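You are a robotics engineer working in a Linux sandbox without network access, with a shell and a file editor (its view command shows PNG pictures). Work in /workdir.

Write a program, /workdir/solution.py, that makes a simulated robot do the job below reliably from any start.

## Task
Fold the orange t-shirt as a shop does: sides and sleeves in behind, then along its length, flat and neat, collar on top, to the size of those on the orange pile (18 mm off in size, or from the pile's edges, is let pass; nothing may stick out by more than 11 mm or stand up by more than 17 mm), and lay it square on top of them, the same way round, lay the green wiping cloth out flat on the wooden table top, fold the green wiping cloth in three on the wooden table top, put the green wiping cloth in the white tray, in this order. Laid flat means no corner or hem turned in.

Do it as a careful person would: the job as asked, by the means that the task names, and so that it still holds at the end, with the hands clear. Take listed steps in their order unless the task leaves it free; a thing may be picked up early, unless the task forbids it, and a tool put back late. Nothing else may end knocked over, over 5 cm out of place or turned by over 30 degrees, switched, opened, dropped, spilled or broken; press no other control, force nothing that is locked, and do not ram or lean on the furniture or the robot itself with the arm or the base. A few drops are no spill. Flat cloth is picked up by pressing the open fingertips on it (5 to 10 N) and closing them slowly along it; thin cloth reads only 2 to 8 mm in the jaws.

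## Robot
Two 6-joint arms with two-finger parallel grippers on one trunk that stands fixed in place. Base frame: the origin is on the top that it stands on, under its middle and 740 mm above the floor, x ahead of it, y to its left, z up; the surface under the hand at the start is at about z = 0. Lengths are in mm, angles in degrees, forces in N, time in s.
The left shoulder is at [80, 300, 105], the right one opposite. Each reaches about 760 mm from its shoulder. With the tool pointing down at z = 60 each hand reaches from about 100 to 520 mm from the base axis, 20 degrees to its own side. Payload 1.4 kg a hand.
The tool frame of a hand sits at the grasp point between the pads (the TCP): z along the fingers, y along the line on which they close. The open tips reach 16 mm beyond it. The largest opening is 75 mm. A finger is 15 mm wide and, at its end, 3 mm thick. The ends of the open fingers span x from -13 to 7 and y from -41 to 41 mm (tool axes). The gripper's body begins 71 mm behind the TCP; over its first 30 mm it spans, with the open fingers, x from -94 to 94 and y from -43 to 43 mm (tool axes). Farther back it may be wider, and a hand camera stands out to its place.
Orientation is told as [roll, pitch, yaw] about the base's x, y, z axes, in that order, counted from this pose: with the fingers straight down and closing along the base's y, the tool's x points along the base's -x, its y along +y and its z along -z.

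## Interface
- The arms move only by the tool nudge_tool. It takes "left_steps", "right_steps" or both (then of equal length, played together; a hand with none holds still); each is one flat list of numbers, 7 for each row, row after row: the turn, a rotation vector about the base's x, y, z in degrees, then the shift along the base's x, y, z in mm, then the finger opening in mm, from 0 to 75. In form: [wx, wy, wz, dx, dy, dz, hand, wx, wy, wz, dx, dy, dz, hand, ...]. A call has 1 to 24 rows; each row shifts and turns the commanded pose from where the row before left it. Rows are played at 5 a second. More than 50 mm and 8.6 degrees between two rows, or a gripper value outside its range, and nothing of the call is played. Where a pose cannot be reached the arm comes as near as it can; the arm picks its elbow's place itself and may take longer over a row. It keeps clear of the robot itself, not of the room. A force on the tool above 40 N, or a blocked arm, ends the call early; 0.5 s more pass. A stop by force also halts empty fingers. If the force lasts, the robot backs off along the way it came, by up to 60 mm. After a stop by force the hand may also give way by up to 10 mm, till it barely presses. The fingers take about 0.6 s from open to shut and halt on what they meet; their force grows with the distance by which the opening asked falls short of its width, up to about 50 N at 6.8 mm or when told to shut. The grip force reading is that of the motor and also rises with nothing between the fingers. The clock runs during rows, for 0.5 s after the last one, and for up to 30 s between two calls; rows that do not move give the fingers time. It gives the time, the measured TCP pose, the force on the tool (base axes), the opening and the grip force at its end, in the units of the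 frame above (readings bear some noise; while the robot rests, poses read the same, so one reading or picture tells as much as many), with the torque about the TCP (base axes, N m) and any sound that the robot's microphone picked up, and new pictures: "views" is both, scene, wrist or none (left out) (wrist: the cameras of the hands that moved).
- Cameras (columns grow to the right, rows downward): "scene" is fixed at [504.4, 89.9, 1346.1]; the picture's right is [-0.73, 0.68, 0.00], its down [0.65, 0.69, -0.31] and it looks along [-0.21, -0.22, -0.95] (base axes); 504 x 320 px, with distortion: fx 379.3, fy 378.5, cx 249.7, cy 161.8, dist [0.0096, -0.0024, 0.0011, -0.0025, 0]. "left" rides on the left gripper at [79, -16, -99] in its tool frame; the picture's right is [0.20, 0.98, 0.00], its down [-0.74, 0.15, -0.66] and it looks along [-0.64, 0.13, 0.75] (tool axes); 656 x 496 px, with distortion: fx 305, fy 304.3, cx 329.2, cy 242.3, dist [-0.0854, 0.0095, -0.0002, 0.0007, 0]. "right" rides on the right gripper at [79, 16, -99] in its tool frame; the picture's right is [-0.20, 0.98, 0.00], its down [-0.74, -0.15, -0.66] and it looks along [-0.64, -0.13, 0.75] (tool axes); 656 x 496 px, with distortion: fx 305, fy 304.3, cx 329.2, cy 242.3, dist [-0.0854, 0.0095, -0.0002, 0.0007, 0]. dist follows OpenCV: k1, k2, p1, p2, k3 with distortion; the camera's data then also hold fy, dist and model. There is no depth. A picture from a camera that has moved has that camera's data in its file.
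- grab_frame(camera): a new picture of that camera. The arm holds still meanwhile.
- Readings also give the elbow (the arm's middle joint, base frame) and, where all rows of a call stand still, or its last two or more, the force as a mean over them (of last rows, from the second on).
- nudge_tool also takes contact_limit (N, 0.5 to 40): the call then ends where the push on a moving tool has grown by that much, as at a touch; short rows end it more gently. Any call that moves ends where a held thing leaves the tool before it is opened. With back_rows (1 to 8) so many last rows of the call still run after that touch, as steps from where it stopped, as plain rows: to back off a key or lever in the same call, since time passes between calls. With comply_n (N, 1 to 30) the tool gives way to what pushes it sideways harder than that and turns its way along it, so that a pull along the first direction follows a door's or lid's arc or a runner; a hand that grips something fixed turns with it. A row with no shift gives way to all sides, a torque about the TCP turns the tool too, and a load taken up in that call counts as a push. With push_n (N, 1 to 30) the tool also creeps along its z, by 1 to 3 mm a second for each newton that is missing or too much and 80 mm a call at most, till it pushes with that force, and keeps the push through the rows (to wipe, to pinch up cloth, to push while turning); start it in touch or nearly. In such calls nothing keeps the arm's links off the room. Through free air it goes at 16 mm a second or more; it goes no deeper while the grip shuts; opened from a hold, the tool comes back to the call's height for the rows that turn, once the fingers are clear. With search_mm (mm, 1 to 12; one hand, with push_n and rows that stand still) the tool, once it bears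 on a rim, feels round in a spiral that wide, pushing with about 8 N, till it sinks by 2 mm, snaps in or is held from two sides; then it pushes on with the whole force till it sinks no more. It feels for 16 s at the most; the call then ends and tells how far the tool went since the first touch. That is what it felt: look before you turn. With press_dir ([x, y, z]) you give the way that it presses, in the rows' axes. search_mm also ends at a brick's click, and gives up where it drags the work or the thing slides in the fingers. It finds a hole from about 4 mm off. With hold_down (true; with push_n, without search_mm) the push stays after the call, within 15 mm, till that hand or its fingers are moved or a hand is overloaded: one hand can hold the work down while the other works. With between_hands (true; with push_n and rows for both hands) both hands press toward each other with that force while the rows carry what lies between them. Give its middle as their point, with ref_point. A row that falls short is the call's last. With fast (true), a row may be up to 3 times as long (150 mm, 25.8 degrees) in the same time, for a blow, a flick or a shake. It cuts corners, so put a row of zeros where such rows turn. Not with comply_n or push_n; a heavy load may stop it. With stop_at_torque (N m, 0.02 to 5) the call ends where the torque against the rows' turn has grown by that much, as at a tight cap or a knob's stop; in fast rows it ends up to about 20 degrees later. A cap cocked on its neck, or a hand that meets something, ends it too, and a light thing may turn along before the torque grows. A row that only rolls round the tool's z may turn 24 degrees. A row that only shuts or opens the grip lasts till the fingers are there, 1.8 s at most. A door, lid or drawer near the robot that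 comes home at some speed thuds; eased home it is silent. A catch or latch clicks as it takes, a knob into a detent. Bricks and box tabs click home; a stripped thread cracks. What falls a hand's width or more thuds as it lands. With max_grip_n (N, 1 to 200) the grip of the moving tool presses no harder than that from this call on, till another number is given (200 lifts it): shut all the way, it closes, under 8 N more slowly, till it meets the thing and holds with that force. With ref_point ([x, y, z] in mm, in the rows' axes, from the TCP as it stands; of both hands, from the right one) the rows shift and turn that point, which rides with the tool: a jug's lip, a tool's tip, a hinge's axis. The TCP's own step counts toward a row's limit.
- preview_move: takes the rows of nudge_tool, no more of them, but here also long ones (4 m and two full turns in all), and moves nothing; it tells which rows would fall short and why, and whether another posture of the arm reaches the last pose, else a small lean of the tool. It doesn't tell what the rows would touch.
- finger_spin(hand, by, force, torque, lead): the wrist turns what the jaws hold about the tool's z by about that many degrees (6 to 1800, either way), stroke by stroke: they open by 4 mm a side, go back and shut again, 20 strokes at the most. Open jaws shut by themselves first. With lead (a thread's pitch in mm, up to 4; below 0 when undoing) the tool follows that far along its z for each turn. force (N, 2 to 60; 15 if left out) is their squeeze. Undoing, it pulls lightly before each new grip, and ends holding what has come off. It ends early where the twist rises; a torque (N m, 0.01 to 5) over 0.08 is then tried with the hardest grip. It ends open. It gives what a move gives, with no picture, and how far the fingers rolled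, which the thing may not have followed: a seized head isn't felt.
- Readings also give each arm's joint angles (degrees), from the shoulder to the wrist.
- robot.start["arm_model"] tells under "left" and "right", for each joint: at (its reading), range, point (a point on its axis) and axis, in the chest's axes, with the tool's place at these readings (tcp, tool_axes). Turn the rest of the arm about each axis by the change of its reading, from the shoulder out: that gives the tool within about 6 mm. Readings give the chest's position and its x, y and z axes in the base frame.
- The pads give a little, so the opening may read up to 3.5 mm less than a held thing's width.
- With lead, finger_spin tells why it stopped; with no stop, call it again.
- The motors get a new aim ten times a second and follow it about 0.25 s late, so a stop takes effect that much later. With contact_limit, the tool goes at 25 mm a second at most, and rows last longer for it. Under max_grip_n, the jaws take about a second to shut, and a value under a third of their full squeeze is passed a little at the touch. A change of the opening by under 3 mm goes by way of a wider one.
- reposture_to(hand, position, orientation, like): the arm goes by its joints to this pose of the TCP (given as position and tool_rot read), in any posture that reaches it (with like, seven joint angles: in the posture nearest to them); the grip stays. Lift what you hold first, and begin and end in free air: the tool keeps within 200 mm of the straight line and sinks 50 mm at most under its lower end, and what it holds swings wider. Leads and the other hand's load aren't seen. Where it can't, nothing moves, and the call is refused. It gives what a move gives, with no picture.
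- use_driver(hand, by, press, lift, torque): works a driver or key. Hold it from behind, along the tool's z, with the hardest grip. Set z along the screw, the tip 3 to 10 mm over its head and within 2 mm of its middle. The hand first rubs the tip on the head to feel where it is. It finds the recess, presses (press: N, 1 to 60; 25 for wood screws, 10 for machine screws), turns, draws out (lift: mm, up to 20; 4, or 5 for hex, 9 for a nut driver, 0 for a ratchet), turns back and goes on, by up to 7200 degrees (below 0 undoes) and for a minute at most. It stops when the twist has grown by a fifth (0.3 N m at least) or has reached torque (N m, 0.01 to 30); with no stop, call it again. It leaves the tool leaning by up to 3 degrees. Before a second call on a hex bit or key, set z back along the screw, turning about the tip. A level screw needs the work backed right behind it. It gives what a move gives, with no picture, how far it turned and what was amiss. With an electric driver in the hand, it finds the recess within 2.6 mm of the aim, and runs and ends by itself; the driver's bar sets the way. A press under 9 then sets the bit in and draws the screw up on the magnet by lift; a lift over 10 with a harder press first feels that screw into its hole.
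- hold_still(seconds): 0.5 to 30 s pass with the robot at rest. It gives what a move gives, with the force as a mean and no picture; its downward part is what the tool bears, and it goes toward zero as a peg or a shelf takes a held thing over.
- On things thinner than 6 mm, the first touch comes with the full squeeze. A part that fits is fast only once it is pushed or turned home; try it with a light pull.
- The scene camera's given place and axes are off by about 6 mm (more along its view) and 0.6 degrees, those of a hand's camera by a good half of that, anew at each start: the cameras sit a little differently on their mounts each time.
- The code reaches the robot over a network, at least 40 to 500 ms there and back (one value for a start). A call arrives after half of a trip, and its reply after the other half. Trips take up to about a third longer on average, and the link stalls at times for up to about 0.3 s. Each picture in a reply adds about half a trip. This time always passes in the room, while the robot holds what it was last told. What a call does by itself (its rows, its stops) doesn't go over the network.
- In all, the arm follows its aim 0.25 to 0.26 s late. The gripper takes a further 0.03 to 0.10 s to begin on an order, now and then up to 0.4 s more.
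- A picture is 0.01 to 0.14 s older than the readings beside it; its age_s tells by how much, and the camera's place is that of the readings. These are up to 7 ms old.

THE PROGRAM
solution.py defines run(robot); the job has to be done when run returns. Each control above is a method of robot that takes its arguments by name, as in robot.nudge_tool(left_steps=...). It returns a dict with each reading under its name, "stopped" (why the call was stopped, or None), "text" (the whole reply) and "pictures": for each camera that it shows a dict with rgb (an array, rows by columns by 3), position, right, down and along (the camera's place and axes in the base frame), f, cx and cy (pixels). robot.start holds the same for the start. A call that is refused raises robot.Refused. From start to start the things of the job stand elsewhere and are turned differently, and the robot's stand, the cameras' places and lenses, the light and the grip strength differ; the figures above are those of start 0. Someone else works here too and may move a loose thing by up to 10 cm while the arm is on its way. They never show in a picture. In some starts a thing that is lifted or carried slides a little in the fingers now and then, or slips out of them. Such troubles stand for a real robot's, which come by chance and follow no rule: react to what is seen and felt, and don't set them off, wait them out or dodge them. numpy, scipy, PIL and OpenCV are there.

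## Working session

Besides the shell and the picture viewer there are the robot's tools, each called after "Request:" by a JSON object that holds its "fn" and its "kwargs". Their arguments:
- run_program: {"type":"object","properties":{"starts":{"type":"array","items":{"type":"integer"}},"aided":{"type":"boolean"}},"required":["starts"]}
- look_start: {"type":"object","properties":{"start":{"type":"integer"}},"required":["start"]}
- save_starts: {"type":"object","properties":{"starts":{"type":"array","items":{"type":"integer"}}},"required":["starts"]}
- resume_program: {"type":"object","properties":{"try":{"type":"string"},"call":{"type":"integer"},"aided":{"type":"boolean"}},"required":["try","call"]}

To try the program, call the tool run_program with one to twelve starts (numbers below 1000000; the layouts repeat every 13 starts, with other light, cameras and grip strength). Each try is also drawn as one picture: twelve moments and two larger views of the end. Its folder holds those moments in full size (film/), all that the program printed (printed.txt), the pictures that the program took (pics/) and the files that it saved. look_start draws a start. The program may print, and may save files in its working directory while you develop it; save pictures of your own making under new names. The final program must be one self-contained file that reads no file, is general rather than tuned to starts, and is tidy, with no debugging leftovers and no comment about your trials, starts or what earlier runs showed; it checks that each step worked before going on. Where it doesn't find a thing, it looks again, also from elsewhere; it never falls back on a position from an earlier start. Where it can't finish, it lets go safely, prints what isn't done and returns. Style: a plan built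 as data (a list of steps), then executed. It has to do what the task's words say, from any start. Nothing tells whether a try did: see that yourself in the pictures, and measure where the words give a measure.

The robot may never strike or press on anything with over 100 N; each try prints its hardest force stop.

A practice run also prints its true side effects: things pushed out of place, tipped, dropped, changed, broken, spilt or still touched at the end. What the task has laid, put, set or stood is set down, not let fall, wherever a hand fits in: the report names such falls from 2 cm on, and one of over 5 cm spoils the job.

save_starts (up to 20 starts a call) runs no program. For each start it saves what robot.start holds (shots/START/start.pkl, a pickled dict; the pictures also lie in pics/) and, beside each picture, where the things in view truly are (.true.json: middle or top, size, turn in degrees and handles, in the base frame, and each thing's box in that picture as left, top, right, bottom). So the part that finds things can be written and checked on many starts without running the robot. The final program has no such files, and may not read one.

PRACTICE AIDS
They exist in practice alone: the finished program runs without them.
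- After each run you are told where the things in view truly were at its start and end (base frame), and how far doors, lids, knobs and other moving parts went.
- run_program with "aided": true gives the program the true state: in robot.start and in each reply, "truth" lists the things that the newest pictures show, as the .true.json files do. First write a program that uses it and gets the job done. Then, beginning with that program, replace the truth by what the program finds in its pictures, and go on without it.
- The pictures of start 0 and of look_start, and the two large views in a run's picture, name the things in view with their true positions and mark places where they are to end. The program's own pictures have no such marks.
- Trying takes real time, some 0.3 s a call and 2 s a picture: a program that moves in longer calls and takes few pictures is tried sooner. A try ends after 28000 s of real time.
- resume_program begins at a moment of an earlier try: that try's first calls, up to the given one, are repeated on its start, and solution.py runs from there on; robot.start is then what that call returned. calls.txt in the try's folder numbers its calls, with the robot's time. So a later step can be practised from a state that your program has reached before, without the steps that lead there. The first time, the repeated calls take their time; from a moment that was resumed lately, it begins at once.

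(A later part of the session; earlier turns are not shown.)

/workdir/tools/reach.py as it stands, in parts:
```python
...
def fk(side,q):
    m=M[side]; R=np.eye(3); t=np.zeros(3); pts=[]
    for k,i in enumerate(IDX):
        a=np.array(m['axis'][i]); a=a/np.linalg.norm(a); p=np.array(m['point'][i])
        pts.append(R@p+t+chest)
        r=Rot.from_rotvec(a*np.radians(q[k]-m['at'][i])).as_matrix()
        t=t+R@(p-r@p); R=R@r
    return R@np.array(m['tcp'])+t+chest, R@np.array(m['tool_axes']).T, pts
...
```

View /workdir/v/a.png

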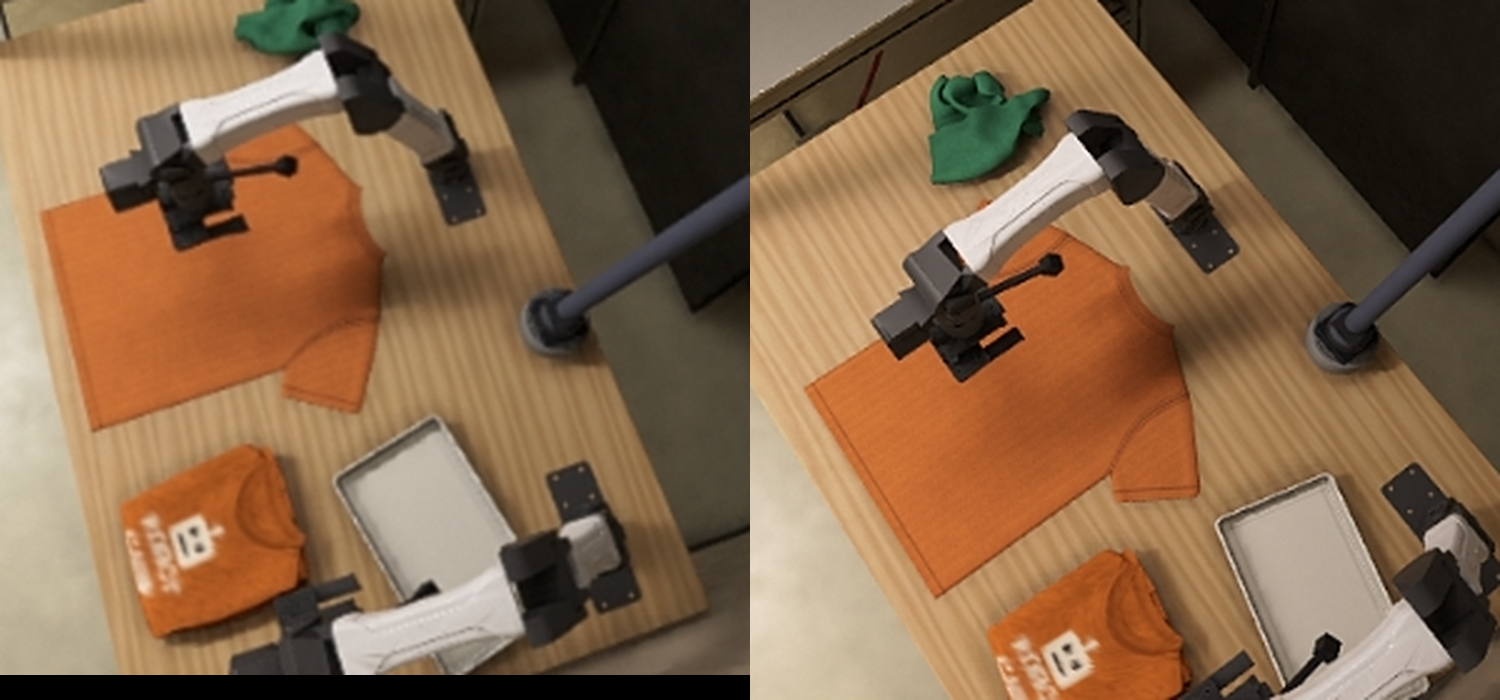

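```bash
cd /workdir; cat > solution.py <<'E'
import numpy as np, time
def show(tag,r,s='right'):
    print(tag,'t',r['clock'],r[s+'_position'],r[s+'_tool_rot'],'F',r[s+'_force'],'w',r[s+'_grip_width'],r[s+'_gripper_force'],r['stopped'],flush=True)
def run(robot):
    r=robot.start; show('start',r)
    for i in range(2):
        r=robot.nudge_tool(right_steps=[0,0,0,0,0,0,75]); show('zero',r)
    print(r['text']); print(r.keys())
    r=robot.nudge_tool(right_steps=[0,0,0,-20,0,-25,75]*3); show('down75',r)
    r=robot.nudge_tool(right_steps=[0,0,0,0,0,0,75]); show('zero',r)
    r=robot.nudge_tool(right_steps=[0,0,0,0,-40,0,50]*3,views='both'); show('side',r)
    r=robot.nudge_tool(right_steps=[0,0,0,0,0,-5,50]*12,contact_limit=5,views='both'); show('touch',r)
    print(r['text'])
    r=robot.nudge_tool(right_steps=[0,0,0,0,0,0,50]*5,push_n=7); show('push',r)
    print(r['text'])
    rows=[]
    for w in (44,38,32,26,20,14,8,3,0,0): rows+=[0,0,0,0,0,0,w]
    r=robot.nudge_tool(right_steps=rows,push_n=7,views='both'); show('pinch',r)
    print(r['text'])
    r=robot.nudge_tool(right_steps=[0,0,0,0,0,20,0]*3,views='both'); show('lift',r)
    r=robot.nudge_tool(right_steps=[0,-4,0,0,20,20,0]*6,views='both'); show('lift',r)
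    print(r['text'])
    print(r.get('truth'))
    r=robot.preview_move(right_steps=[0,0,0,300,0,0,0]); print(r)
E
```

```text
(no output)
```

Request:
{"fn": "run_program", "kwargs": {"starts": [1], "aided": true}}

```text
start 1: the program ran to its end; ended at 17 s after 11 calls; force stops 0; side effects: camp tee is still touched; picture: runs/003_start1/film.png
truly, at the start (base frame, mm): orange t-shirt middle [441.0, -249.0, 2.0], its own corners (two of the hem, then the upper outer ends) [[701.0, -67.0, 2.0], [701.0, -431.0, 3.0], [314.0, -524.0, 3.0], [314.0, 26.0, 3.0]], the middle of its top edge [217.0, -249.0, 2.0], 100% lying open; green wiping cloth middle [142.0, -624.0, 16.0], its own corners [[146.0, -738.0, 1.0], [97.0, -679.0, 1.0], [15.0, -573.0, 1.0], [222.0, -669.0, 1.0]], 29% lying open; wooden table top top [340.0, -159.0, 0.0], turned 90.0 degrees; wiper tray top [258.0, 216.0, 4.0], turned -89.0 degrees; white tray middle [258.0, 216.0, 13.0], turned -89.0 degrees; folded orange t-shirt middle [523.0, 164.0, 31.0], turned 100.0 degrees; folded orange t-shirt middle [520.0, 165.0, 10.0], turned 97.0 degrees
truly, at the end (base frame, mm): orange t-shirt middle [426.0, -230.0, 43.0], its own corners (two of the hem, then the upper outer ends) [[684.0, -84.0, 2.0], [578.0, -421.0, 2.0], [347.0, -326.0, 85.0], [292.0, -4.0, 2.0]], the middle of its top edge [249.0, -275.0, 15.0], 70% lying open; green wiping cloth middle [142.0, -624.0, 16.0], its own corners [[146.0, -738.0, 1.0], [97.0, -679.0, 1.0], [15.0, -573.0, 1.0], [222.0, -669.0, 1.0]], 29% lying open; wooden table top top [340.0, -159.0, 0.0], turned 90.0 degrees; wiper tray top [258.0, 216.0, 4.0], turned -89.0 degrees; white tray middle [258.0, 216.0, 13.0],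 turned -89.0 degrees; folded orange t-shirt middle [523.0, 164.0, 31.0], turned 100.0 degrees; folded orange t-shirt middle [520.0, 165.0, 10.0], turned 97.0 degrees
[15.0, -573.0, 1.0], [222.0, -669.0, 1.0]], 'lies_open': 0.29}, {'name': 'wooden table top', 'top': [340.0, -159.0, 0.0], 'size': [1192.0, 790.0], 'yaw': 90.0}, {'name': 'wiper tray', 'top': [258.0, 216.0, 4.0], 'size': [304.0, 174.0], 'yaw': -89.0}, {'name': 'white tray', 'centre': [258.0, 216.0, 13.0], 'size': [310.0, 180.0, 25.0], 'yaw': -89.0, 'tilt': 0, 'foot_top_z': [0.0, 25.0]}, {'name': 'folded orange t-shirt', 'centre': [523.0, 164.0, 31.0], 'size': [215.0, 244.0, 21.0], 'yaw': 100.0, 'tilt': 0, 'foot_top_z': [21.0, 41.0]}, {'name': 'folded orange t-shirt', 'centre': [520.0, 165.0, 10.0], 'size': [215.0, 244.0, 21.0], 'yaw': 97.0, 'tilt': 0, 'foot_top_z': [-2.0, 22.0]}]
{'stopped': None, 'text': 'right hand would fall short: row 1 (row 1: joint 4 at its end (1 is at the shoulder); short by 96.0 mm and 0.0 degrees; no clear posture reaches the last pose from here; it does with the tool turned by [0.0, -30.0, 0.0] degrees about the base axes)', 'right hand would fall short': 'row 1 (row 1: joint 4 at its end (1 is at the shoulder); short by 96.0 mm and 0.0 degrees; no clear posture reaches the last pose from here; it does with the tool turned by [0.0, -30.0, 0.0] degrees about the base axes)', 'truth': [{'name': 'orange t-shirt', 'centre': [426.0, -230.0, 43.0], 'corners': [[256.0, -329.0, 36.0], [578.0, -421.0, 2.0], [684.0, -84.0, 2.0], [301.0, 3.0, 3.0]], 'top_z': 189.0, 'own_corners': [[684.0, -84.0, 2.0], [578.0, -421.0, 2.0], [347.0, -326.0, 85.0], [292.0, -4.0, 2.0]], 'lies_open': 0.7, 'neck': [249.0, -275.0, 15.0]}, {'name': 'green wiping cloth', 'centre': [142.0, -624.0, 16.0], 'corners': [[15.0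, -573.0, 1.0], [146.0, -738.0, 1.0], [263.0, -610.0, 15.0], [74.0, -541.0, 1.0]], 'top_z': 49.0, 'own_corners': [[146.0, -738.0, 1.0], [97.0, -679.0, 1.0], [15.0, -573.0, 1.0], [222.0, -669.0, 1.0]], 'lies_open': 0.29}, {'name': 'wooden table top', 'top': [340.0, -159.0, 0.0], 'size': [1192.0, 790.0], 'yaw': 90.0}, {'name': 'wiper tray', 'top': [258.0, 216.0, 4.0], 'size': [304.0, 174.0], 'yaw': -89.0}, {'name': 'white tray', 'centre': [258.0, 216.0, 13.0], 'size': [310.0, 180.0, 25.0], 'yaw': -89.0, 'tilt': 0, 'foot_top_z': [0.0, 25.0]}, {'name': 'folded orange t-shirt', 'centre': [523.0, 164.0, 31.0], 'size': [215.0, 244.0, 21.0], 'yaw': 100.0, 'tilt': 0, 'foot_top_z': [21.0, 41.0]}, {'name': 'folded orange t-shirt', 'centre': [520.0, 165.0, 10.0], 'size': [215.0, 244.0, 21.0], 'yaw': 97.0, 'tilt': 0, 'foot_top_z': [-2.0, 22.0]}], 'pictures': {}}
```

```bash
cd /workdir; ls -R runs/003_start1 | head -70; cut -c1-300 runs/003_start1/printed.txt | grep -v -E "^left_|chest" | head -90; cat runs/003_start1/calls.txt | cut -c1-200
```

```text
runs/003_start1:
calls.txt
film
film.png
pics
printed.txt
solution.py

runs/003_start1/film:
00_0s.png
01_5s.png
02_5s.png
03_8s.png
04_8s.png
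05_13s.png
06_13s.png
07_15s.png
08_15s.png
09_17s.png
10_17s.png
11_17s.png

runs/003_start1/pics:
000_left.json
000_left.png
000_right.json
000_right.png
000_scene.json
000_scene.png
005_right.json
005_right.png
005_scene.json
005_scene.png
006_right.json
006_right.png
006_scene.json
006_scene.png
008_right.json
008_right.png
008_scene.json
008_scene.png
009_right.json
009_right.png
009_scene.json
009_scene.png
010_right.json
010_right.png
010_scene.json
010_scene.png
start t 0.0 [396.2, -296.1, 124.5] [0.3, 1.1, -0.2] F [0.0, 0.4, -0.1] w 75.1 0.0 None
zero t 0.8 [396.2, -295.9, 124.5] [0.3, 1.1, -0.2] F [-0.2, 0.0, 1.3] w 75.1 0.0 None
zero t 1.6 [396.2, -295.9, 124.5] [0.3, 1.1, -0.2] F [0.0, 0.0, -0.1] w 75.1 0.0 None
clock: 1.6
right_position: [396.2, -295.9, 124.5]
right_tool_rot: [0.3, 1.1, -0.2]
right_force: [0.0, 0.0, -0.1]
right_mean force: [0.14, -0.05, -0.35]
right_wrist_torque: [-0.02, 0.01, 0.0]
right_grip_width: 75.1
right_gripper_force: 0.0
right_joint angles: [0.4, 25.4, 0.0, 73.7, 81.9, 89.7, 0.6]
right_elbow: [192.3, -296.2, 346.7]
right joints allow a turn about the tool's z of: [120.0, -120.0]
dict_keys(['stopped', 'text', 'clock', 'left_position', 'left_tool_rot', 'left_force', 'left_mean force', 'left_wrist_torque', 'left_grip_width', 'left_gripper_force', 'left_joint angles', 'left_elbow', 'right_position', 'right_tool_rot', 'right_force', 'right_mean force', 'right_wrist_torque', 'rig
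down75 t 2.8 [338.3, -297.2, 47.3] [0.3, 1.5, -0.2] F [2.1, 0.3, 0.1] w 75.1 0.0 None
zero t 3.6 [338.0, -296.9, 47.1] [0.3, 1.6, -0.1] F [1.5, 0.3, 0.3] w 75.1 0.0 None
side t 4.8 [336.2, -414.8, 48.2] [0.2, 0.5, -0.3] F [-1.0, 0.4, -0.3] w 50.2 0.0 None
touch t 7.6 [337.1, -416.5, 19.0] [0.2, 0.6, -0.3] F [1.0, 0.6, 1.2] w 50.2 0.0 stopped in row 10 (right hand): the force on the tool changed by as much as was asked; the commanded pose now lies on the row's line, as far along as the tool got
clock: 7.6
right_position: [337.1, -416.5, 19.0]
right_tool_rot: [0.2, 0.6, -0.3]
right_force: [1.0, 0.6, 1.2]
right_wrist_torque: [-0.01, 0.01, 0.01]
right_grip_width: 50.2
right_gripper_force: 0.0
right_joint angles: [-19.9, 20.0, 0.0, 105.8, 54.8, 90.0, -19.7]
right_elbow: [161.5, -338.0, 351.8]
right joints allow a turn about the tool's z of: [140.0, -100.0]
stopped in row 10 (right hand): the force on the tool changed by as much as was asked; the commanded pose now lies on the row's line, as far along as the tool got
push t 9.2 [337.6, -416.6, 18.1] [0.1, 0.5, -0.3] F [0.0, -0.1, 6.0] w 50.2 0.0 None
clock: 9.2
right_position: [337.6, -416.6, 18.1]
right_tool_rot: [0.1, 0.5, -0.3]
right_force: [0.0, -0.1, 6.0]
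right_mean force: [-0.2, 0.24, 4.08]
right_wrist_torque: [0.15, 0.03, 0.0]
right_grip_width: 50.2
right_gripper_force: 0.0
right_joint angles: [-19.9, 20.1, 0.0, 105.8, 54.6, 90.0, -19.7]
right_elbow: [161.5, -338.0, 351.8]
right joints allow a turn about the tool's z of: [140.0, -100.0]
pinch t 13.2 [337.4, -416.4, 17.6] [0.2, 0.4, -0.4] F [0.6, 0.4, 8.7] w 3.5 32.7 None
clock: 13.2
right_position: [337.4, -416.4, 17.6]
right_tool_rot: [0.2, 0.4, -0.4]
right_force: [0.6, 0.4, 8.7]
right_mean force: [0.26, 0.54, 7.73]
right_wrist_torque: [0.03, 0.03, 0.01]
right_grip_width: 3.5
right_gripper_force: 32.7
right_joint angles: [-20.0, 20.0, 0.0, 106.0, 54.4, 89.9, -19.6]
right_elbow: [161.5, -338.0, 351.8]
right joints allow a turn about the tool's z of: [140.0, -100.0]
lift t 14.5 [335.4, -415.2, 56.9] [0.7, 1.8, -0.4] F [0.3, 0.5, -1.6] w 3.5 32.9 None
lift t 16.5 [337.0, -300.8, 179.4] [0.6, -22.0, -0.1] F [1.3, -0.3, -0.6] w 3.5 32.7 None
clock: 16.5
right_position: [337.0, -300.8, 179.4]
right_tool_rot: [0.6, -22.0, -0.1]
right_force: [1.3, -0.3, -0.6]
right_wrist_torque: [0.0, 0.0, -0.04]
right_grip_width: 3.5
right_gripper_force: 32.7
right_joint angles: [-0.6, -8.4, 0.0, 100.2, 66.3, 89.2, -0.4]
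right_elbow: [43.9, -303.1, 364.1]
right joints allow a turn about the tool's z of: [120.0, -120.0]
[{'name': 'orange t-shirt', 'centre': [426.0, -230.0, 43.0], 'corners': [[255.0, -331.0, 36.0], [578.0, -421.0, 2.0], [684.0, -84.0, 2.0], [301.0, 3.0, 3.0]], 'top_z': 189.0, 'own_corners': [[684.0, -84.0, 2.0], [578.0, -421.0, 2.0], [346.0, -329.0, 85.0], [292.0, -4.0, 2.0]], 'lies_open': 0.7, 'nec
{'stopped': None, 'text': 'right hand would fall short: row 1 (row 1: joint 4 at its end (1 is at the shoulder); short by 96.0 mm and 0.0 degrees; no clear posture reaches the last pose from here; it does with the tool turned by [0.0, -30.0, 0.0] degrees about the base axes)', 'right hand would fall
1 0.8 s nudge_tool
2 1.6 s nudge_tool
3 2.8 s nudge_tool
4 3.6 s nudge_tool
5 4.8 s nudge_tool
6 7.6 s nudge_tool
7 9.2 s nudge_tool
8 13.2 s nudge_tool
9 14.5 s nudge_tool
10 16.5 s nudge_tool
11 16.7 s preview_move
```

View /workdir/runs/003_start1/film.png

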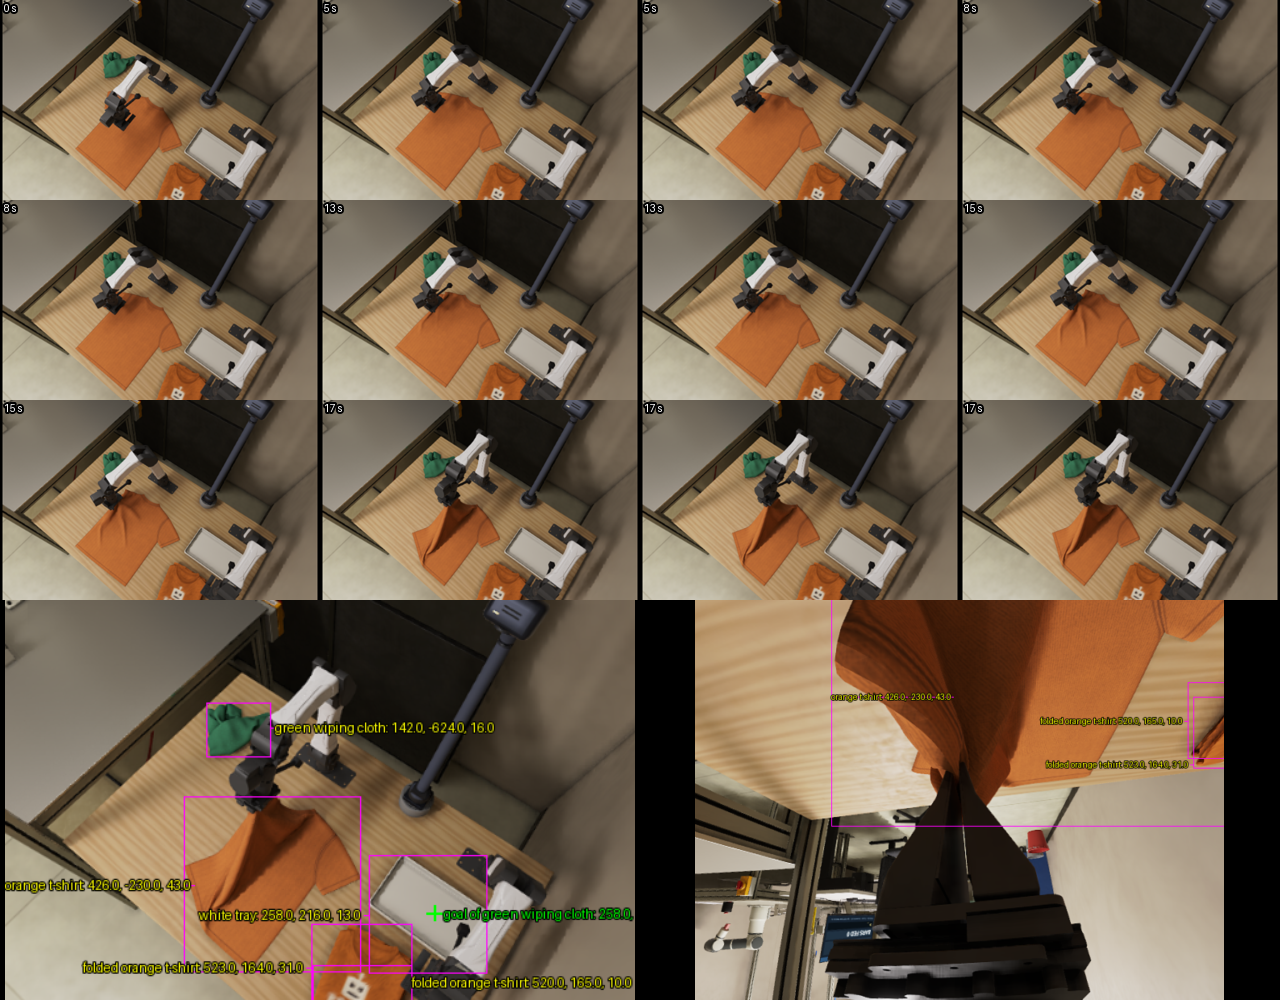

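```bash
cd /workdir; ls -l --time-style=full-iso runs/003_start1/pics runs/003_start1/ runs/003_start1/film| cut -c30-100 | grep -v json; cat > tools/mont.py <<'E'
import sys
from PIL import Image, ImageDraw
def mont(files,out,cols=3,w=500):
    ims=[Image.open(f).convert('RGB') for f in files]
    h=max(int(w*i.size[1]/i.size[0]) for i in ims)
    W=Image.new('RGB',(w*cols,h*((len(ims)+cols-1)//cols)))
    for k,(f,i) in enumerate(zip(files,ims)):
        i=i.resize((w,int(w*i.size[1]/i.size[0])),Image.LANCZOS)
        ImageDraw.Draw(i).text((4,4),f.split('/')[-1][:-4],fill=(0,0,255))
        W.paste(i,(w*(k%cols),h*(k//cols)))
    W.save(out)
if __name__=='__main__':
    mont(sys.argv[3:],'/workdir/v/a.png',int(sys.argv[1]),int(sys.argv[2]))
E
python3 tools/mont.py 2 656 runs/003_start1/pics/0{05,06,08,09}_right.png; python3 -c "
from PIL import Image
import glob
print([Image.open(f).size for f in glob.glob('runs/003_start1/film/*')])"
```

```text
217 1970-01-01 00:00:00.000000000 +0000 calls.txt
096 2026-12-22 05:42:56.842078744 +0000 film
350 1970-01-01 00:00:00.000000000 +0000 film.png
096 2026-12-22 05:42:28.707715543 +0000 pics
775 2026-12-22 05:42:30.243224721 +0000 printed.txt
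305 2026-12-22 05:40:50.677076946 +0000 solution.py



91 1970-01-01 00:00:00.000000000 +0000 00_0s.png
48 1970-01-01 00:00:00.000000000 +0000 01_5s.png
48 1970-01-01 00:00:00.000000000 +0000 02_5s.png
55 1970-01-01 00:00:00.000000000 +0000 03_8s.png
55 1970-01-01 00:00:00.000000000 +0000 04_8s.png
72 1970-01-01 00:00:00.000000000 +0000 05_13s.png
72 1970-01-01 00:00:00.000000000 +0000 06_13s.png
13 1970-01-01 00:00:00.000000000 +0000 07_15s.png
13 1970-01-01 00:00:00.000000000 +0000 08_15s.png
86 1970-01-01 00:00:00.000000000 +0000 09_17s.png
86 1970-01-01 00:00:00.000000000 +0000 10_17s.png
07 1970-01-01 00:00:00.000000000 +0000 11_17s.png



56 1970-01-01 00:00:00.000000000 +0000 000_left.png
11 1970-01-01 00:00:00.000000000 +0000 000_right.png
71 1970-01-01 00:00:00.000000000 +0000 000_scene.png
18 1970-01-01 00:00:00.000000000 +0000 005_right.png
69 1970-01-01 00:00:00.000000000 +0000 005_scene.png
66 1970-01-01 00:00:00.000000000 +0000 006_right.png
23 1970-01-01 00:00:00.000000000 +0000 006_scene.png
01 1970-01-01 00:00:00.000000000 +0000 008_right.png
49 1970-01-01 00:00:00.000000000 +0000 008_scene.png
29 1970-01-01 00:00:00.000000000 +0000 009_right.png
67 1970-01-01 00:00:00.000000000 +0000 009_scene.png
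24 1970-01-01 00:00:00.000000000 +0000 010_right.png
68 1970-01-01 00:00:00.000000000 +0000 010_scene.png
[(640, 400), (640, 400), (640, 400), (640, 400), (640, 400), (640, 400), (640, 400), (640, 400), (640, 400), (640, 400), (640, 400), (640, 400)]
```

View /workdir/v/a.png

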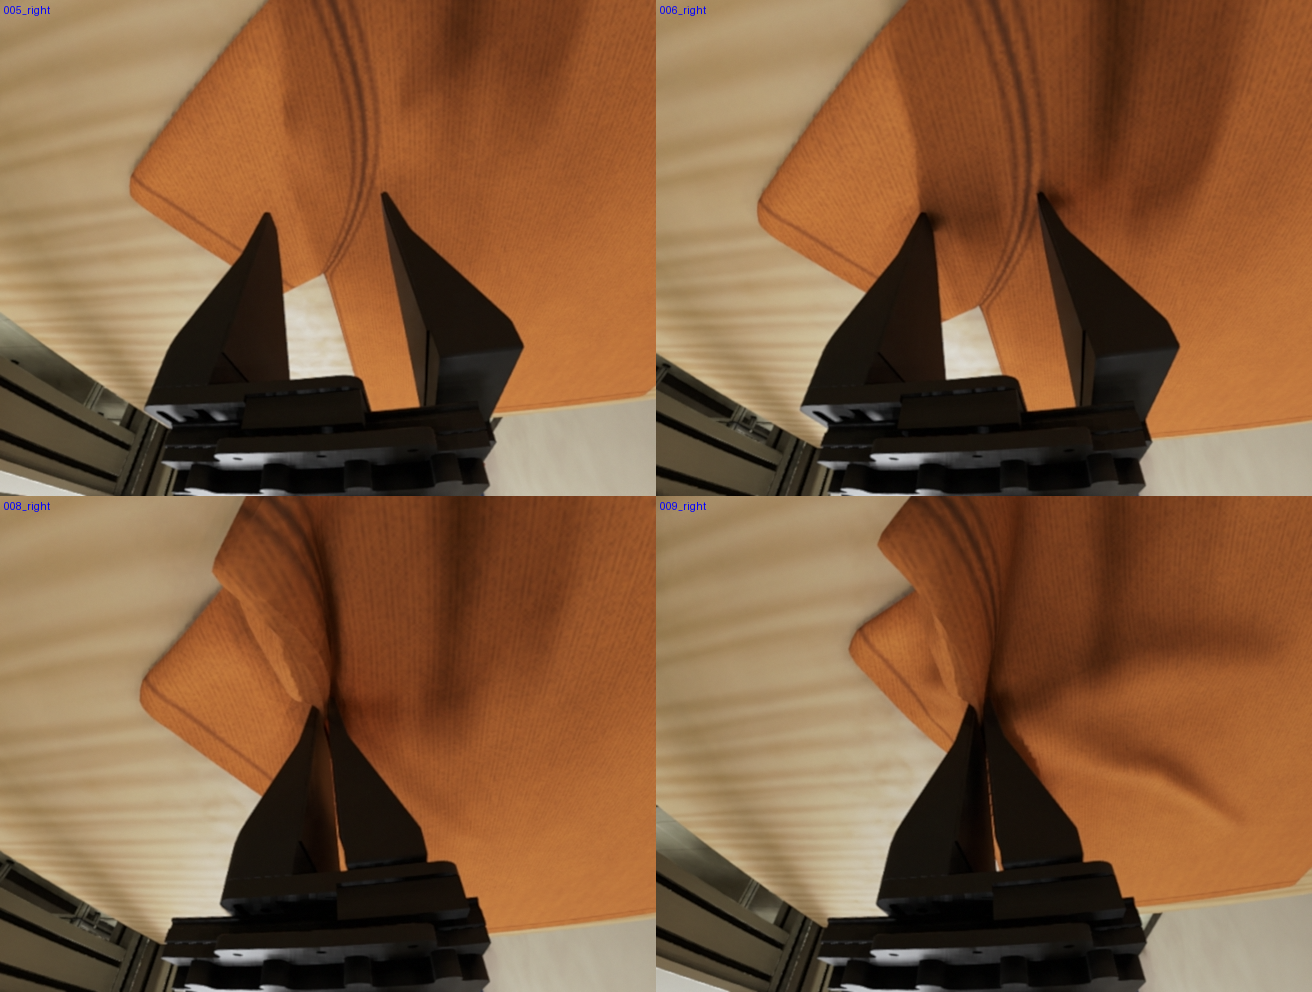

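```bash
cd /workdir; which gcc g++ cc clang; python3 -c "import numba" ; python3 -c "import matplotlib; print('mpl')"; python3 -c "import skimage"; cat > src/a_kin.py <<'E'
import math

import cv2
import numpy as np
from scipy import ndimage, optimize
from scipy.spatial.transform import Rotation

SIDES = ("left", "right")
UP = np.array([0.0, 0.0, 1.0])


# ---------------------------------------------------------------- geometry

def unit(v):
    v = np.asarray(v, float)
    return v / max(np.linalg.norm(v), 1e-9)


def heading_of(v):
    return math.degrees(math.atan2(v[1], v[0]))


def along(heading):
    return np.array([math.cos(math.radians(heading)), math.sin(math.radians(heading))])


def wrap(angle, period=360.0):
    return (angle + period / 2) % period - period / 2


def at_height(xy, z):
    return np.array([xy[0], xy[1], z], float)


def turn(axis, degrees):
    return Rotation.from_rotvec(unit(axis) * math.radians(degrees)).as_matrix()


def turn_between(a, b):
    """Rotation vector in degrees that takes the axes a to the axes b."""
    return Rotation.from_matrix(b @ a.T).as_rotvec(degrees=True)


FINGERS_DOWN = np.diag([-1.0, 1.0, -1.0])


def tool_axes(heading, lean=0.0, roll=0.0):
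    """Fingers down, closing across `heading`; the tips lean toward it, and roll toward its left."""
    return turn(UP, heading) @ turn([1, 0, 0], roll) @ turn([0, 1, 0], -lean) @ FINGERS_DOWN


# -------------------------------------------------------------- kinematics

TIP = np.array([-3.0, 0.0, 16.0])


class Arm:
    """Closed-form model of one arm. Poses are those of the point between the fingertips."""

    JOINTS = (0, 1, 3, 4, 5, 6)
    STIFFNESS = np.array([80.0, 80.0, 80.0, 10.0, 10.0, 10.0])

    def __init__(self, side, start):
        model = start["arm_model"][side]
        points = np.array(model["point"]) + np.array(start["chest position"])
        axes = np.array(model["tool_axes"]).T
        self.mirror = np.diag([1.0, -1.0 if side == "left" else 1.0, 1.0])
        self.base = np.array([points[0][0], points[0][1], points[1][2]])
        self.offset = np.linalg.norm(points[1][:2] - points[0][:2])
        self.upper = np.linalg.norm(points[3] - points[1])
        self.fore = np.linalg.norm(points[4] - points[3])
        fore = points[4] - points[3]
        self.crook = model["at"][1] + model["at"][3] - math.degrees(math.atan2(np.hypot(*fore[:2]), fore[2]))
        wrist = points[6] + axes[:, 2] * ((points[5] - points[6]) @ axes[:, 2])
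        self.link = np.linalg.norm(wrist - points[4])
        tcp = np.array(model["tcp"]) + np.array(start["chest position"])
        self.hand = axes.T @ (tcp - wrist) * [1, 0, 1] + TIP
        self.limits = np.array([model["range"][j] for j in self.JOINTS], float)

    def frames(self, q):
        """Points on the six joint axes, the axes, the tip and the tool's axes."""
        a1, a2, a3, a4, a5, a6 = np.radians(q)
        out = np.array([math.cos(a1), math.sin(a1), 0.0])
        across = np.array([-math.sin(a1), math.cos(a1), 0.0])
        ray = lambda angle: math.sin(angle) * out + math.cos(angle) * UP
        shoulder = self.offset * out
        elbow = shoulder + self.upper * ray(a2)
        knuckle = elbow + self.fore * ray(a2 + a3 - math.radians(self.crook))
        wrist = knuckle + self.link * ray(a2 + a3 + a4)
        z = math.sin(a5) * ray(a2 + a3 + a4) + math.cos(a5) * across
        hinge = ray(a2 + a3 + a4 + math.pi / 2)
        x = math.cos(a6) * hinge + math.sin(a6) * np.cross(z, hinge)
        m = self.mirror
        tool = np.column_stack([m @ x, np.cross(m @ z, m @ x), m @ z])
        points = np.array([0 * UP, shoulder, elbow, knuckle, wrist, wrist]) @ m + self.base
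        axes = np.array([UP, across, across, across, hinge, z]) @ m * m[1, 1]
        return points, axes, points[4] + tool @ self.hand, tool

    def solve(self, tip, tool):
        """Joint angles for a pose, and the margin (degrees, or mm of stretch) left to the arm's limits."""
        m = self.mirror
        wrist = m @ (tip - tool @ self.hand - self.base)
        x, z = m @ tool[:, 0], m @ tool[:, 2]
        a1 = math.atan2(wrist[1], wrist[0])
        out = np.array([math.cos(a1), math.sin(a1), 0.0])
        across = np.array([-math.sin(a1), math.cos(a1), 0.0])
        pitch = math.atan2(z @ out, z[2]) % (2 * math.pi)
        a5 = math.acos(np.clip(z @ across, -1, 1))
        hinge = math.cos(pitch) * out - math.sin(pitch) * UP
        a6 = math.atan2(x @ np.cross(z, hinge), x @ hinge)
        r = wrist @ out - self.link * math.sin(pitch) - self.offset
        h = wrist[2] - self.link * math.cos(pitch)
        span = math.hypot(r, h)
        bend = math.acos(np.clip((span ** 2 - self.upper ** 2 - self.fore ** 2) / (2 * self.upper * self.fore), -1, 1))
        a2 = math.atan2(r, h) - math.atan2(self.fore * math.sin(bend), self.upper + self.fore * math.cos(bend))
        a3 = bend + math.radians(self.crook)
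        q = np.degrees([a1, a2, a3, pitch - a2 - a3, a5, a6])
        margin = min((q - self.limits[:, 0]).min(), (self.limits[:, 1] - q).min(), self.upper + self.fore - span)
        return q, margin

    def jacobian(self, q):
        points, axes, tip, _ = self.frames(q)
        return np.vstack([np.cross(axes, tip - points).T / 1000, axes.T])

    def pushing(self, tip, tool, force):
        """The pose to command so that the soft joints, held at the given pose, push with `force`."""
        q, _ = self.solve(tip, tool)
        torque = self.jacobian(q)[:3].T @ force
        return self.frames(q + np.degrees(torque / self.STIFFNESS))[2:]

    def easy_lean(self, tip, heading, roll=0.0, least=0.0, most=90.0, margin=8.0):
        """The smallest lean from `least` on at which the pose is reached with a margin, else the best one."""
        leans = np.arange(least, most + 0.1, 2.0)
        margins = np.array([self.solve(tip, tool_axes(heading, lean, roll))[1] for lean in leans])
        return leans[np.argmax(np.minimum(margins, margin))]

    def outward(self, point):
        return heading_of(np.asarray(point)[:2] - self.base[:2])
E
cat > tools/t1.py <<'E'
import sys; sys.path.insert(0,'/workdir/src'); sys.path.insert(0,'/workdir/tools')
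from a_kin import *
import reach
for side in SIDES:
    A=Arm(side,reach.s); print(A.base,A.offset,A.upper,A.fore,A.crook,A.link,A.hand)
    rng=np.random.default_rng(0)
    for k in range(3):
        q=np.array([0,30,80,40,90,0])+rng.uniform(-35,35,6)
        P,R,_=reach.fk(side,q); pts,ax,tip,tool=A.frames(q)
        print(np.abs(P+R@TIP-tip).max().round(2),np.abs(R-tool).max().round(4),np.abs(A.solve(tip,tool)[0]-q).max().round(5),end=' ')
        J=A.jacobian(q); dq=rng.normal(size=6)*.01
        _,_,t2,R2=A.frames(q+dq); print(np.abs(J@np.radians(dq)-np.r_[(t2-tip)/1000,np.radians(turn_between(tool,R2))]).max())
A=Arm('right',reach.s)
for z in (0,45,100,200,260):
    print(z,[(r,A.easy_lean(np.array([60+r,-300,z]),0),round(A.solve(np.array([60+r,-300,z]),tool_axes(0,A.easy_lean(np.array([60+r,-300,z]),0)))[1])) for r in (130,200,300,400,450,500,550,600,630,660,690,720,750)].__repr__().replace('np.float64',''))
E
python3 tools/t1.py
```

```text
[ 60.2 300.2 105.1] 20.00099997500125 264.0783974504541 252.1818788097194 13.73332999314691 73.91898936780895 [ 40.99850056   0.         182.29942522]
0.05 0.0001 0.0 2.571138630493952e-08
0.05 0.0001 0.0 2.3396604674467375e-08
0.04 0.0001 0.0 4.509954207223246e-09
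[  60.2 -299.8  105.1] 20.00099997500125 264.0174236674542 252.29349971808628 13.757407439085924 73.96683636971908 [ 40.99673003   0.         182.34622353]
0.02 0.0 0.0 2.5715796704970002e-08
0.05 0.0001 0.0 2.3405085872898985e-08
0.05 0.0001 0.0 4.509954207223246e-09
0 [(130, (0.0), 30), (200, (0.0), 38), (300, (0.0), 35), (400, (0.0), 23), (450, (0.0), 11), (500, (10.0), 16), (550, (20.0), 13), (600, (30.0), 10), (630, (36.0), 8), (660, (44.0), 13), (690, (50.0), 8), (720, (60.0), 15), (750, (70.0), 13)]
45 [(130, (0.0), 23), (200, (0.0), 27), (300, (0.0), 25), (400, (0.0), 13), (450, (4.0), 9), (500, (12.0), 9), (550, (24.0), 16), (600, (34.0), 14), (630, (40.0), 13), (660, (46.0), 10), (690, (54.0), 14), (720, (62.0), 14), (750, (70.0), 9)]
100 [(130, (0.0), 10), (200, (0.0), 14), (300, (0.0), 13), (400, (6.0), 10), (450, (12.0), 12), (500, (18.0), 10), (550, (28.0), 10), (600, (38.0), 11), (630, (44.0), 10), (660, (50.0), 9), (690, (58.0), 14), (720, (64.0), 8), (750, (74.0), 11)]
200 [(130, (36.0), 9), (200, (22.0), 9), (300, (18.0), 10), (400, (22.0), 10), (450, (26.0), 11), (500, (32.0), 11), (550, (40.0), 8), (600, (50.0), 14), (630, (56.0), 16), (660, (62.0), 16), (690, (68.0), 14), (720, (74.0), 8), (750, (84.0), 10)]
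260 [(130, (48.0), 8), (200, (36.0), 9), (300, (30.0), 9), (400, (32.0), 10), (450, (36.0), 13), (500, (42.0), 13), (550, (50.0), 14), (600, (58.0), 13), (630, (64.0), 16), (660, (68.0), 9), (690, (76.0), 15), (720, (82.0), 9), (750, (90.0), 4)]which: no gcc in (/usr/local/sbin:/usr/local/bin:/usr/sbin:/usr/bin:/sbin:/bin)
which: no g++ in (/usr/local/sbin:/usr/local/bin:/usr/sbin:/usr/bin:/sbin:/bin)
which: no cc in (/usr/local/sbin:/usr/local/bin:/usr/sbin:/usr/bin:/sbin:/bin)
which: no clang in (/usr/local/sbin:/usr/local/bin:/usr/sbin:/usr/bin:/sbin:/bin)
Traceback (most recent call last):
  File "<string>", line 1, in <module>
    import numba
ModuleNotFoundError: No module named 'numba'
Traceback (most recent call last):
  File "<string>", line 1, in <module>
    import matplotlib; print('mpl')
    ^^^^^^^^^^^^^^^^^
ModuleNotFoundError: No module named 'matplotlib'
Traceback (most recent call last):
  File "<string>", line 1, in <module>
    import skimage
ModuleNotFoundError: No module named 'skimage'
```

```bash
cd /workdir; cat > src/b_cam.py <<'E'


# ----------------------------------------------------------------- cameras

class Camera:
    """One picture with the place and lens of the camera that took it."""

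    def __init__(self, picture):
        self.rgb = np.ascontiguousarray(np.asarray(picture["rgb"], np.uint8))
        self.position = np.array(picture["position"], float)
        axes = np.column_stack([picture["right"], picture["down"], picture["along"]])
        self.axes = Rotation.from_matrix(axes).as_matrix()
        self.focal = np.array([picture["f"], picture.get("fy", picture["f"])], float)
        self.centre = np.array([picture["cx"], picture["cy"]], float)
        self.dist = np.array(picture.get("dist", np.zeros(5)), float)

    def project(self, points):
        """Pixels of base-frame points; far outside the picture for points out of view."""
        local = (np.asarray(points, float) - self.position) @ self.axes
        depth = local[..., 2]
        x, y = (local[..., k] / np.maximum(depth, 1.0) for k in (0, 1))
        r2 = x * x + y * y
        k1, k2, p1, p2, k3 = self.dist
        gain = 1 + r2 * (k1 + r2 * (k2 + r2 * k3))
        bent = np.stack([x * gain + 2 * p1 * x * y + p2 * (r2 + 2 * x * x),
                         y * gain + p1 * (r2 + 2 * y * y) + 2 * p2 * x * y], -1)
        return np.where(((depth > 1) & (r2 < 4))[..., None], bent * self.focal + self.centre, -1e4)

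    def rays(self, pixels):
        lens = np.array([[self.focal[0], 0, self.centre[0]], [0, self.focal[1], self.centre[1]], [0, 0, 1]])
        flat = cv2.undistortPoints(np.asarray(pixels, float).reshape(-1, 1, 2), lens, self.dist).reshape(-1, 2)
        return np.column_stack([flat, np.ones(len(flat))]) @ self.axes.T

    def on_level(self, pixels, z=0.0):
        rays = self.rays(pixels)
        return (self.position + rays * ((z - self.position[2]) / rays[:, 2:]))[:, :2]


class Grid:
    """A map of a level: the picture's top is far from the robot, its left is the robot's left."""

    def __init__(self, x_range, y_range, cell):
        self.top, self.left, self.cell = x_range[1], y_range[1], cell
        self.shape = (int((x_range[1] - x_range[0]) / cell), int((y_range[1] - y_range[0]) / cell))

    def to_base(self, cols_rows):
        cols_rows = np.asarray(cols_rows, float)
        return np.stack([self.top - cols_rows[..., 1] * self.cell, self.left - cols_rows[..., 0] * self.cell], -1)

    def to_cells(self, xy):
        xy = np.asarray(xy, float)
        return np.stack([self.left - xy[..., 1], self.top - xy[..., 0]], -1) / self.cell

    def points(self):
        return self.to_base(np.stack(np.meshgrid(np.arange(self.shape[1]), np.arange(self.shape[0])), -1))

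    def draw(self, camera, image, z=0.0, interpolation=cv2.INTER_LINEAR):
        """What `image` (aligned with the camera's picture) shows on the level z."""
        xy = self.points()
        pixels = camera.project(np.dstack([xy, np.full(self.shape, float(z))])).astype(np.float32)
        return cv2.remap(image, pixels[..., 0], pixels[..., 1], interpolation)
E
cat > src/c_rig.py <<'E'


# ------------------------------------------------------------------ motion

class Pose:
    def __init__(self, tip, tool, opening=None):
        self.tip, self.tool, self.opening = np.array(tip, float), np.array(tool, float), opening

    @property
    def tcp(self):
        return self.tip - self.tool @ TIP

    def shifted(self, by, opening=None):
        return Pose(self.tip + by, self.tool, self.opening if opening is None else opening)

    def toward(self, other, share):
        spin = Rotation.from_rotvec(turn_between(self.tool, other.tool) * share, degrees=True).as_matrix()
        return Pose(self.tip + (other.tip - self.tip) * share, spin @ self.tool,
                    self.opening + (other.opening - self.opening) * share)


class Rig:
    """Both arms: keeps the commanded poses and turns paths into rows."""

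    def __init__(self, robot):
        self.robot, self.reply = robot, dict(robot.start)
        self.arms = {side: Arm(side, robot.start) for side in SIDES}
        self.aim = {side: self.read(side) for side in SIDES}

    def read(self, side):
        tool = Rotation.from_euler("xyz", self.reply[side + "_tool_rot"], degrees=True).as_matrix() @ FINGERS_DOWN
        tip = np.array(self.reply[side + "_position"]) + tool @ TIP
        return Pose(tip, tool, float(np.clip(self.reply[side + "_grip_width"], 0, 75)))

    def rows_along(self, paths, speed, grip_speed):
        """One pose a row for each hand; the hands pass their waypoints together."""
        rows = {side: [] for side in paths}
        last = {side: self.aim[side] for side in paths}
        for k in range(max(map(len, paths.values()))):
            goals, count = {}, 1
            for side, path in paths.items():
                goal, old = path[min(k, len(path) - 1)], last[side]
                goal = goals[side] = Pose(goal.tip, goal.tool, old.opening if goal.opening is None else goal.opening)
                count = max(count, np.linalg.norm(goal.tcp - old.tcp) / min(speed / 5, 140),
                            np.linalg.norm(turn_between(old.tool, goal.tool)) / np.clip(speed / 25, 8, 24),
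                            abs(goal.opening - old.opening) / (grip_speed / 5))
            count = math.ceil(count - 1e-6)
            for side, goal in goals.items():
                rows[side] += [last[side].toward(goal, (n + 1) / count) for n in range(count)]
            last = goals
        return rows

    def move(self, paths, speed=200.0, grip_speed=150.0, **options):
        """Plays the waypoints of one hand or both. Tells why it stopped early, else None."""
        rows = self.rows_along(paths, speed, grip_speed)
        count = len(next(iter(rows.values())))
        for first in range(0, count, 24):
            steps = {}
            for side in rows:
                poses = [self.aim[side]] + rows[side][first:first + 24]
                steps[side + "_steps"] = [[*turn_between(a.tool, b.tool), *(b.tcp - a.tcp), min(max(b.opening, 0), 75)]
                                          for a, b in zip(poses, poses[1:])]
                self.aim[side] = poses[-1]
            table = np.vstack(list(steps.values()))
            extra = dict(options)
            if np.linalg.norm(table[:, :3], axis=1).max() > 8.5 or np.linalg.norm(table[:, 3:6], axis=1).max() > 49.5:
                extra["fast"] = True
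            self.reply = self.robot.nudge_tool(**{k: [float(v) for row in t for v in row] for k, t in steps.items()}, **extra)
            if self.reply["stopped"]:
                for side in rows:
                    here = self.read(side)
                    self.aim[side] = Pose(here.tip, here.tool, self.aim[side].opening)
                return self.reply["stopped"]
        return None

    def look(self, name):
        return Camera(self.robot.grab_frame(camera=name)["pictures"][name])
E
cat > src/dev.py <<'E'


# ---- development helpers
import pickle, time, os
from PIL import Image
class Spy:
    def __init__(self, robot):
        self._r=robot; self.start=robot.start; self.Refused=robot.Refused; self.log=[]; self.rig=None; self.t0=time.time(); self.n=0
    def __getattr__(self,name):
        f=getattr(self._r,name)
        def g(**kw):
            t=time.time(); r=f(**kw); self.n+=1
            e={k:v for k,v in r.items() if k not in ('pictures',)}
            e['name']=name; e['kw']=kw; e['wall']=time.time()-t; e['n']=self.n
            e['pictures']={c:{k:v for k,v in p.items() if k!='rgb'} for c,p in r.get('pictures',{}).items()}
            if self.rig: e['aim']={s:(p.tip.copy(),p.tool.copy(),p.opening) for s,p in self.rig.aim.items()}
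            self.log.append(e); pickle.dump(self.log,open('log.pkl','wb'))
            return r
        return g
def begin(robot):
    np.set_printoptions(precision=1,suppress=True,linewidth=200)
    spy=Spy(robot); rig=Rig(spy); spy.rig=rig
    if robot.start['clock']>0:
        for s in SIDES:
            if robot.start[s+'_gripper_force']>10: rig.aim[s].opening=0.0
    return rig
def show(rig,tag,sides=SIDES):
    out=f"{rig.robot.n:3d} {tag:8s} t={rig.reply['clock']:.1f}"
    for s in sides:
        m=rig.read(s); a=rig.aim[s]
        out+=f" |{s[0]} {m.tip} err{m.tip-a.tip} rot{turn_between(a.tool,m.tool)} F{np.array(rig.reply[s+'_force'])} w{rig.reply[s+'_grip_width']}"
    print(out,rig.reply['stopped'] or '',flush=True)
def truth(rig,name='orange t-shirt'):
    for t in rig.reply.get('truth',[]):
        if t['name']==name: return t
TOP=Grid((-50,760),(450,-760)[::-1],1.5)
def snap(rig,tag,cam='scene',z=2):
    c=rig.look(cam)
    Image.fromarray(TOP.draw(c,c.rgb,z,cv2.INTER_CUBIC)).save(f'top_{rig.robot.n:03d}_{tag}.png'); return c
E
cat > tools/build.sh <<'E'
#!/bin/bash
# usage: build.sh files...  (concatenates src parts into solution.py)
cd /workdir/src; cat "$@" > ../solution.py; python3 -m py_compile ../solution.py && echo built; rm -rf ../__pycache__; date
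E
chmod +x tools/build.sh
cat > src/e2.py <<'E'

def pose(rig,side,xy,z,heading=None,opening=None,least=0,roll=0):
    A=rig.arms[side]; tip=at_height(xy,z)
    h=A.outward(tip) if heading is None else heading
    return Pose(tip,tool_axes(h,A.easy_lean(tip,h,roll,least),roll),opening)
def pressed(rig,side,p,F):
    tip,tool=rig.arms[side].pushing(p.tip,p.tool,np.array([0,0,-F])); return Pose(tip,tool,p.opening)
def pinch(rig,spots,F=6,z=3):
    rig.move({s:[pose(rig,s,xy,40,h,w)] for s,(xy,h,w) in spots.items()},speed=300); show(rig,'above',spots)
    P={s:pose(rig,s,xy,z,h,w) for s,(xy,h,w) in spots.items()}
    rig.move({s:[P[s].shifted(8*UP)] for s in P},views='wrist'); show(rig,'near',spots)
    rig.move({s:[P[s],pressed(rig,s,P[s],F/2),pressed(rig,s,P[s],F)] for s in P}); show(rig,'press',spots)
    rig.move({s:[rig.aim[s].shifted(0,0)] for s in P},grip_speed=25); show(rig,'shut',spots)
    rig.move({s:[P[s].shifted(15*UP,0)] for s in P},views='wrist'); show(rig,'lift',spots)
def arc(rig,ends,height,n=7,z1=8):
    paths={}
    for s,(xy,h1) in ends.items():
        a=rig.aim[s].tip; h0=heading_of(rig.aim[s].tool[:,1])-90
        paths[s]=[]
        for k in range(1,n+1):
            t=k/n; u=(1-math.cos(math.pi*t))/2
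            paths[s].append(pose(rig,s,a[:2]+(np.array(xy)-a[:2])*u,a[2]+(z1-a[2])*t+height[s]*math.sin(math.pi*t),h0+wrap(h1-h0)*t,0))
    rig.move(paths,speed=200,views='wrist'); show(rig,'arc',ends)
def release(rig,sides,w=30):
    rig.move({s:[rig.aim[s].shifted(0,w),rig.aim[s].shifted(60*UP,w)] for s in sides},grip_speed=75,speed=150,views='wrist'); show(rig,'release',sides)
def park(rig):
    rig.move({'right':[pose(rig,'right',(250,-520),200),pose(rig,'right',(120,-560),200)],'left':[pose(rig,'left',(300,150),200),pose(rig,'left',(260,330),200)]},speed=400); show(rig,'park')
def run(robot):
    rig=begin(robot); T=truth(rig); C=np.array(T['own_corners'])[:,:2]; cy=T['neck'][1]; nx=T['neck'][0]
    if nx<190:
        pinch(rig,{'left':(C[3]+(12,-25),-20,30),'right':(C[0]+(-18,-18),15,30)})
        arc(rig,{'left':((C[3][0]+12,cy+215-250),-50),'right':((C[0][0]-18,cy+215-164),5)},{'left':90,'right':45})
        release(rig,SIDES); park(rig); snap(rig,'leftfold'); print(truth(rig))
        pinch(rig,{'right':(C[2]+(12,25),0,30)})
        arc(rig,{'right':((C[2][0]+12,cy-215+250),0)},{'right':90})
        release(rig,['right']); snap(rig,'sleeve')
        pinch(rig,{'right':(C[1]+(-18,18),-5,30)})
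        arc(rig,{'right':((C[1][0]-18,cy-215+164),0)},{'right':45})
        release(rig,['right']); park(rig); snap(rig,'end'); print(truth(rig))
    else:
        c=np.array([441,-249.]); 
        def spots(a,shift):
            R=turn(UP,a)[:2,:2]
            return {'left':(c+shift+R@np.array([-130,110]),-55+a*.3),'right':(c+shift+R@np.array([130,-110]),-10+a)}
        S=spots(0,0)
        rig.move({s:[pose(rig,s,xy,50,h,75)] for s,(xy,h) in S.items()},speed=300); show(rig,'above')
        P={s:pose(rig,s,xy,3,h,75) for s,(xy,h) in S.items()}
        rig.move({s:[P[s],pressed(rig,s,P[s],2),pressed(rig,s,P[s],4)] for s in P},views='both'); show(rig,'press')
        for part in range(2):
            paths={s:[] for s in SIDES}
            for k in range(1,6):
                t=(part*5+k)/10
                for s,(xy,h) in spots(-30*t,np.array([-40,-30])*t).items(): paths[s].append(pressed(rig,s,pose(rig,s,xy,3,h,75),4))
            rig.move(paths,views='both'); show(rig,'slide'); print(truth(rig))
        rig.move({s:[rig.aim[s].shifted(80*UP)] for s in SIDES}); park(rig); snap(rig,'end')
    print([(e['name'][:4],round(e['wall'],1)) for e in rig.robot.log])
E
tools/build.sh a_kin.py b_cam.py c_rig.py dev.py e2.py
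```

```text
built
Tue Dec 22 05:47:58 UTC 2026
```

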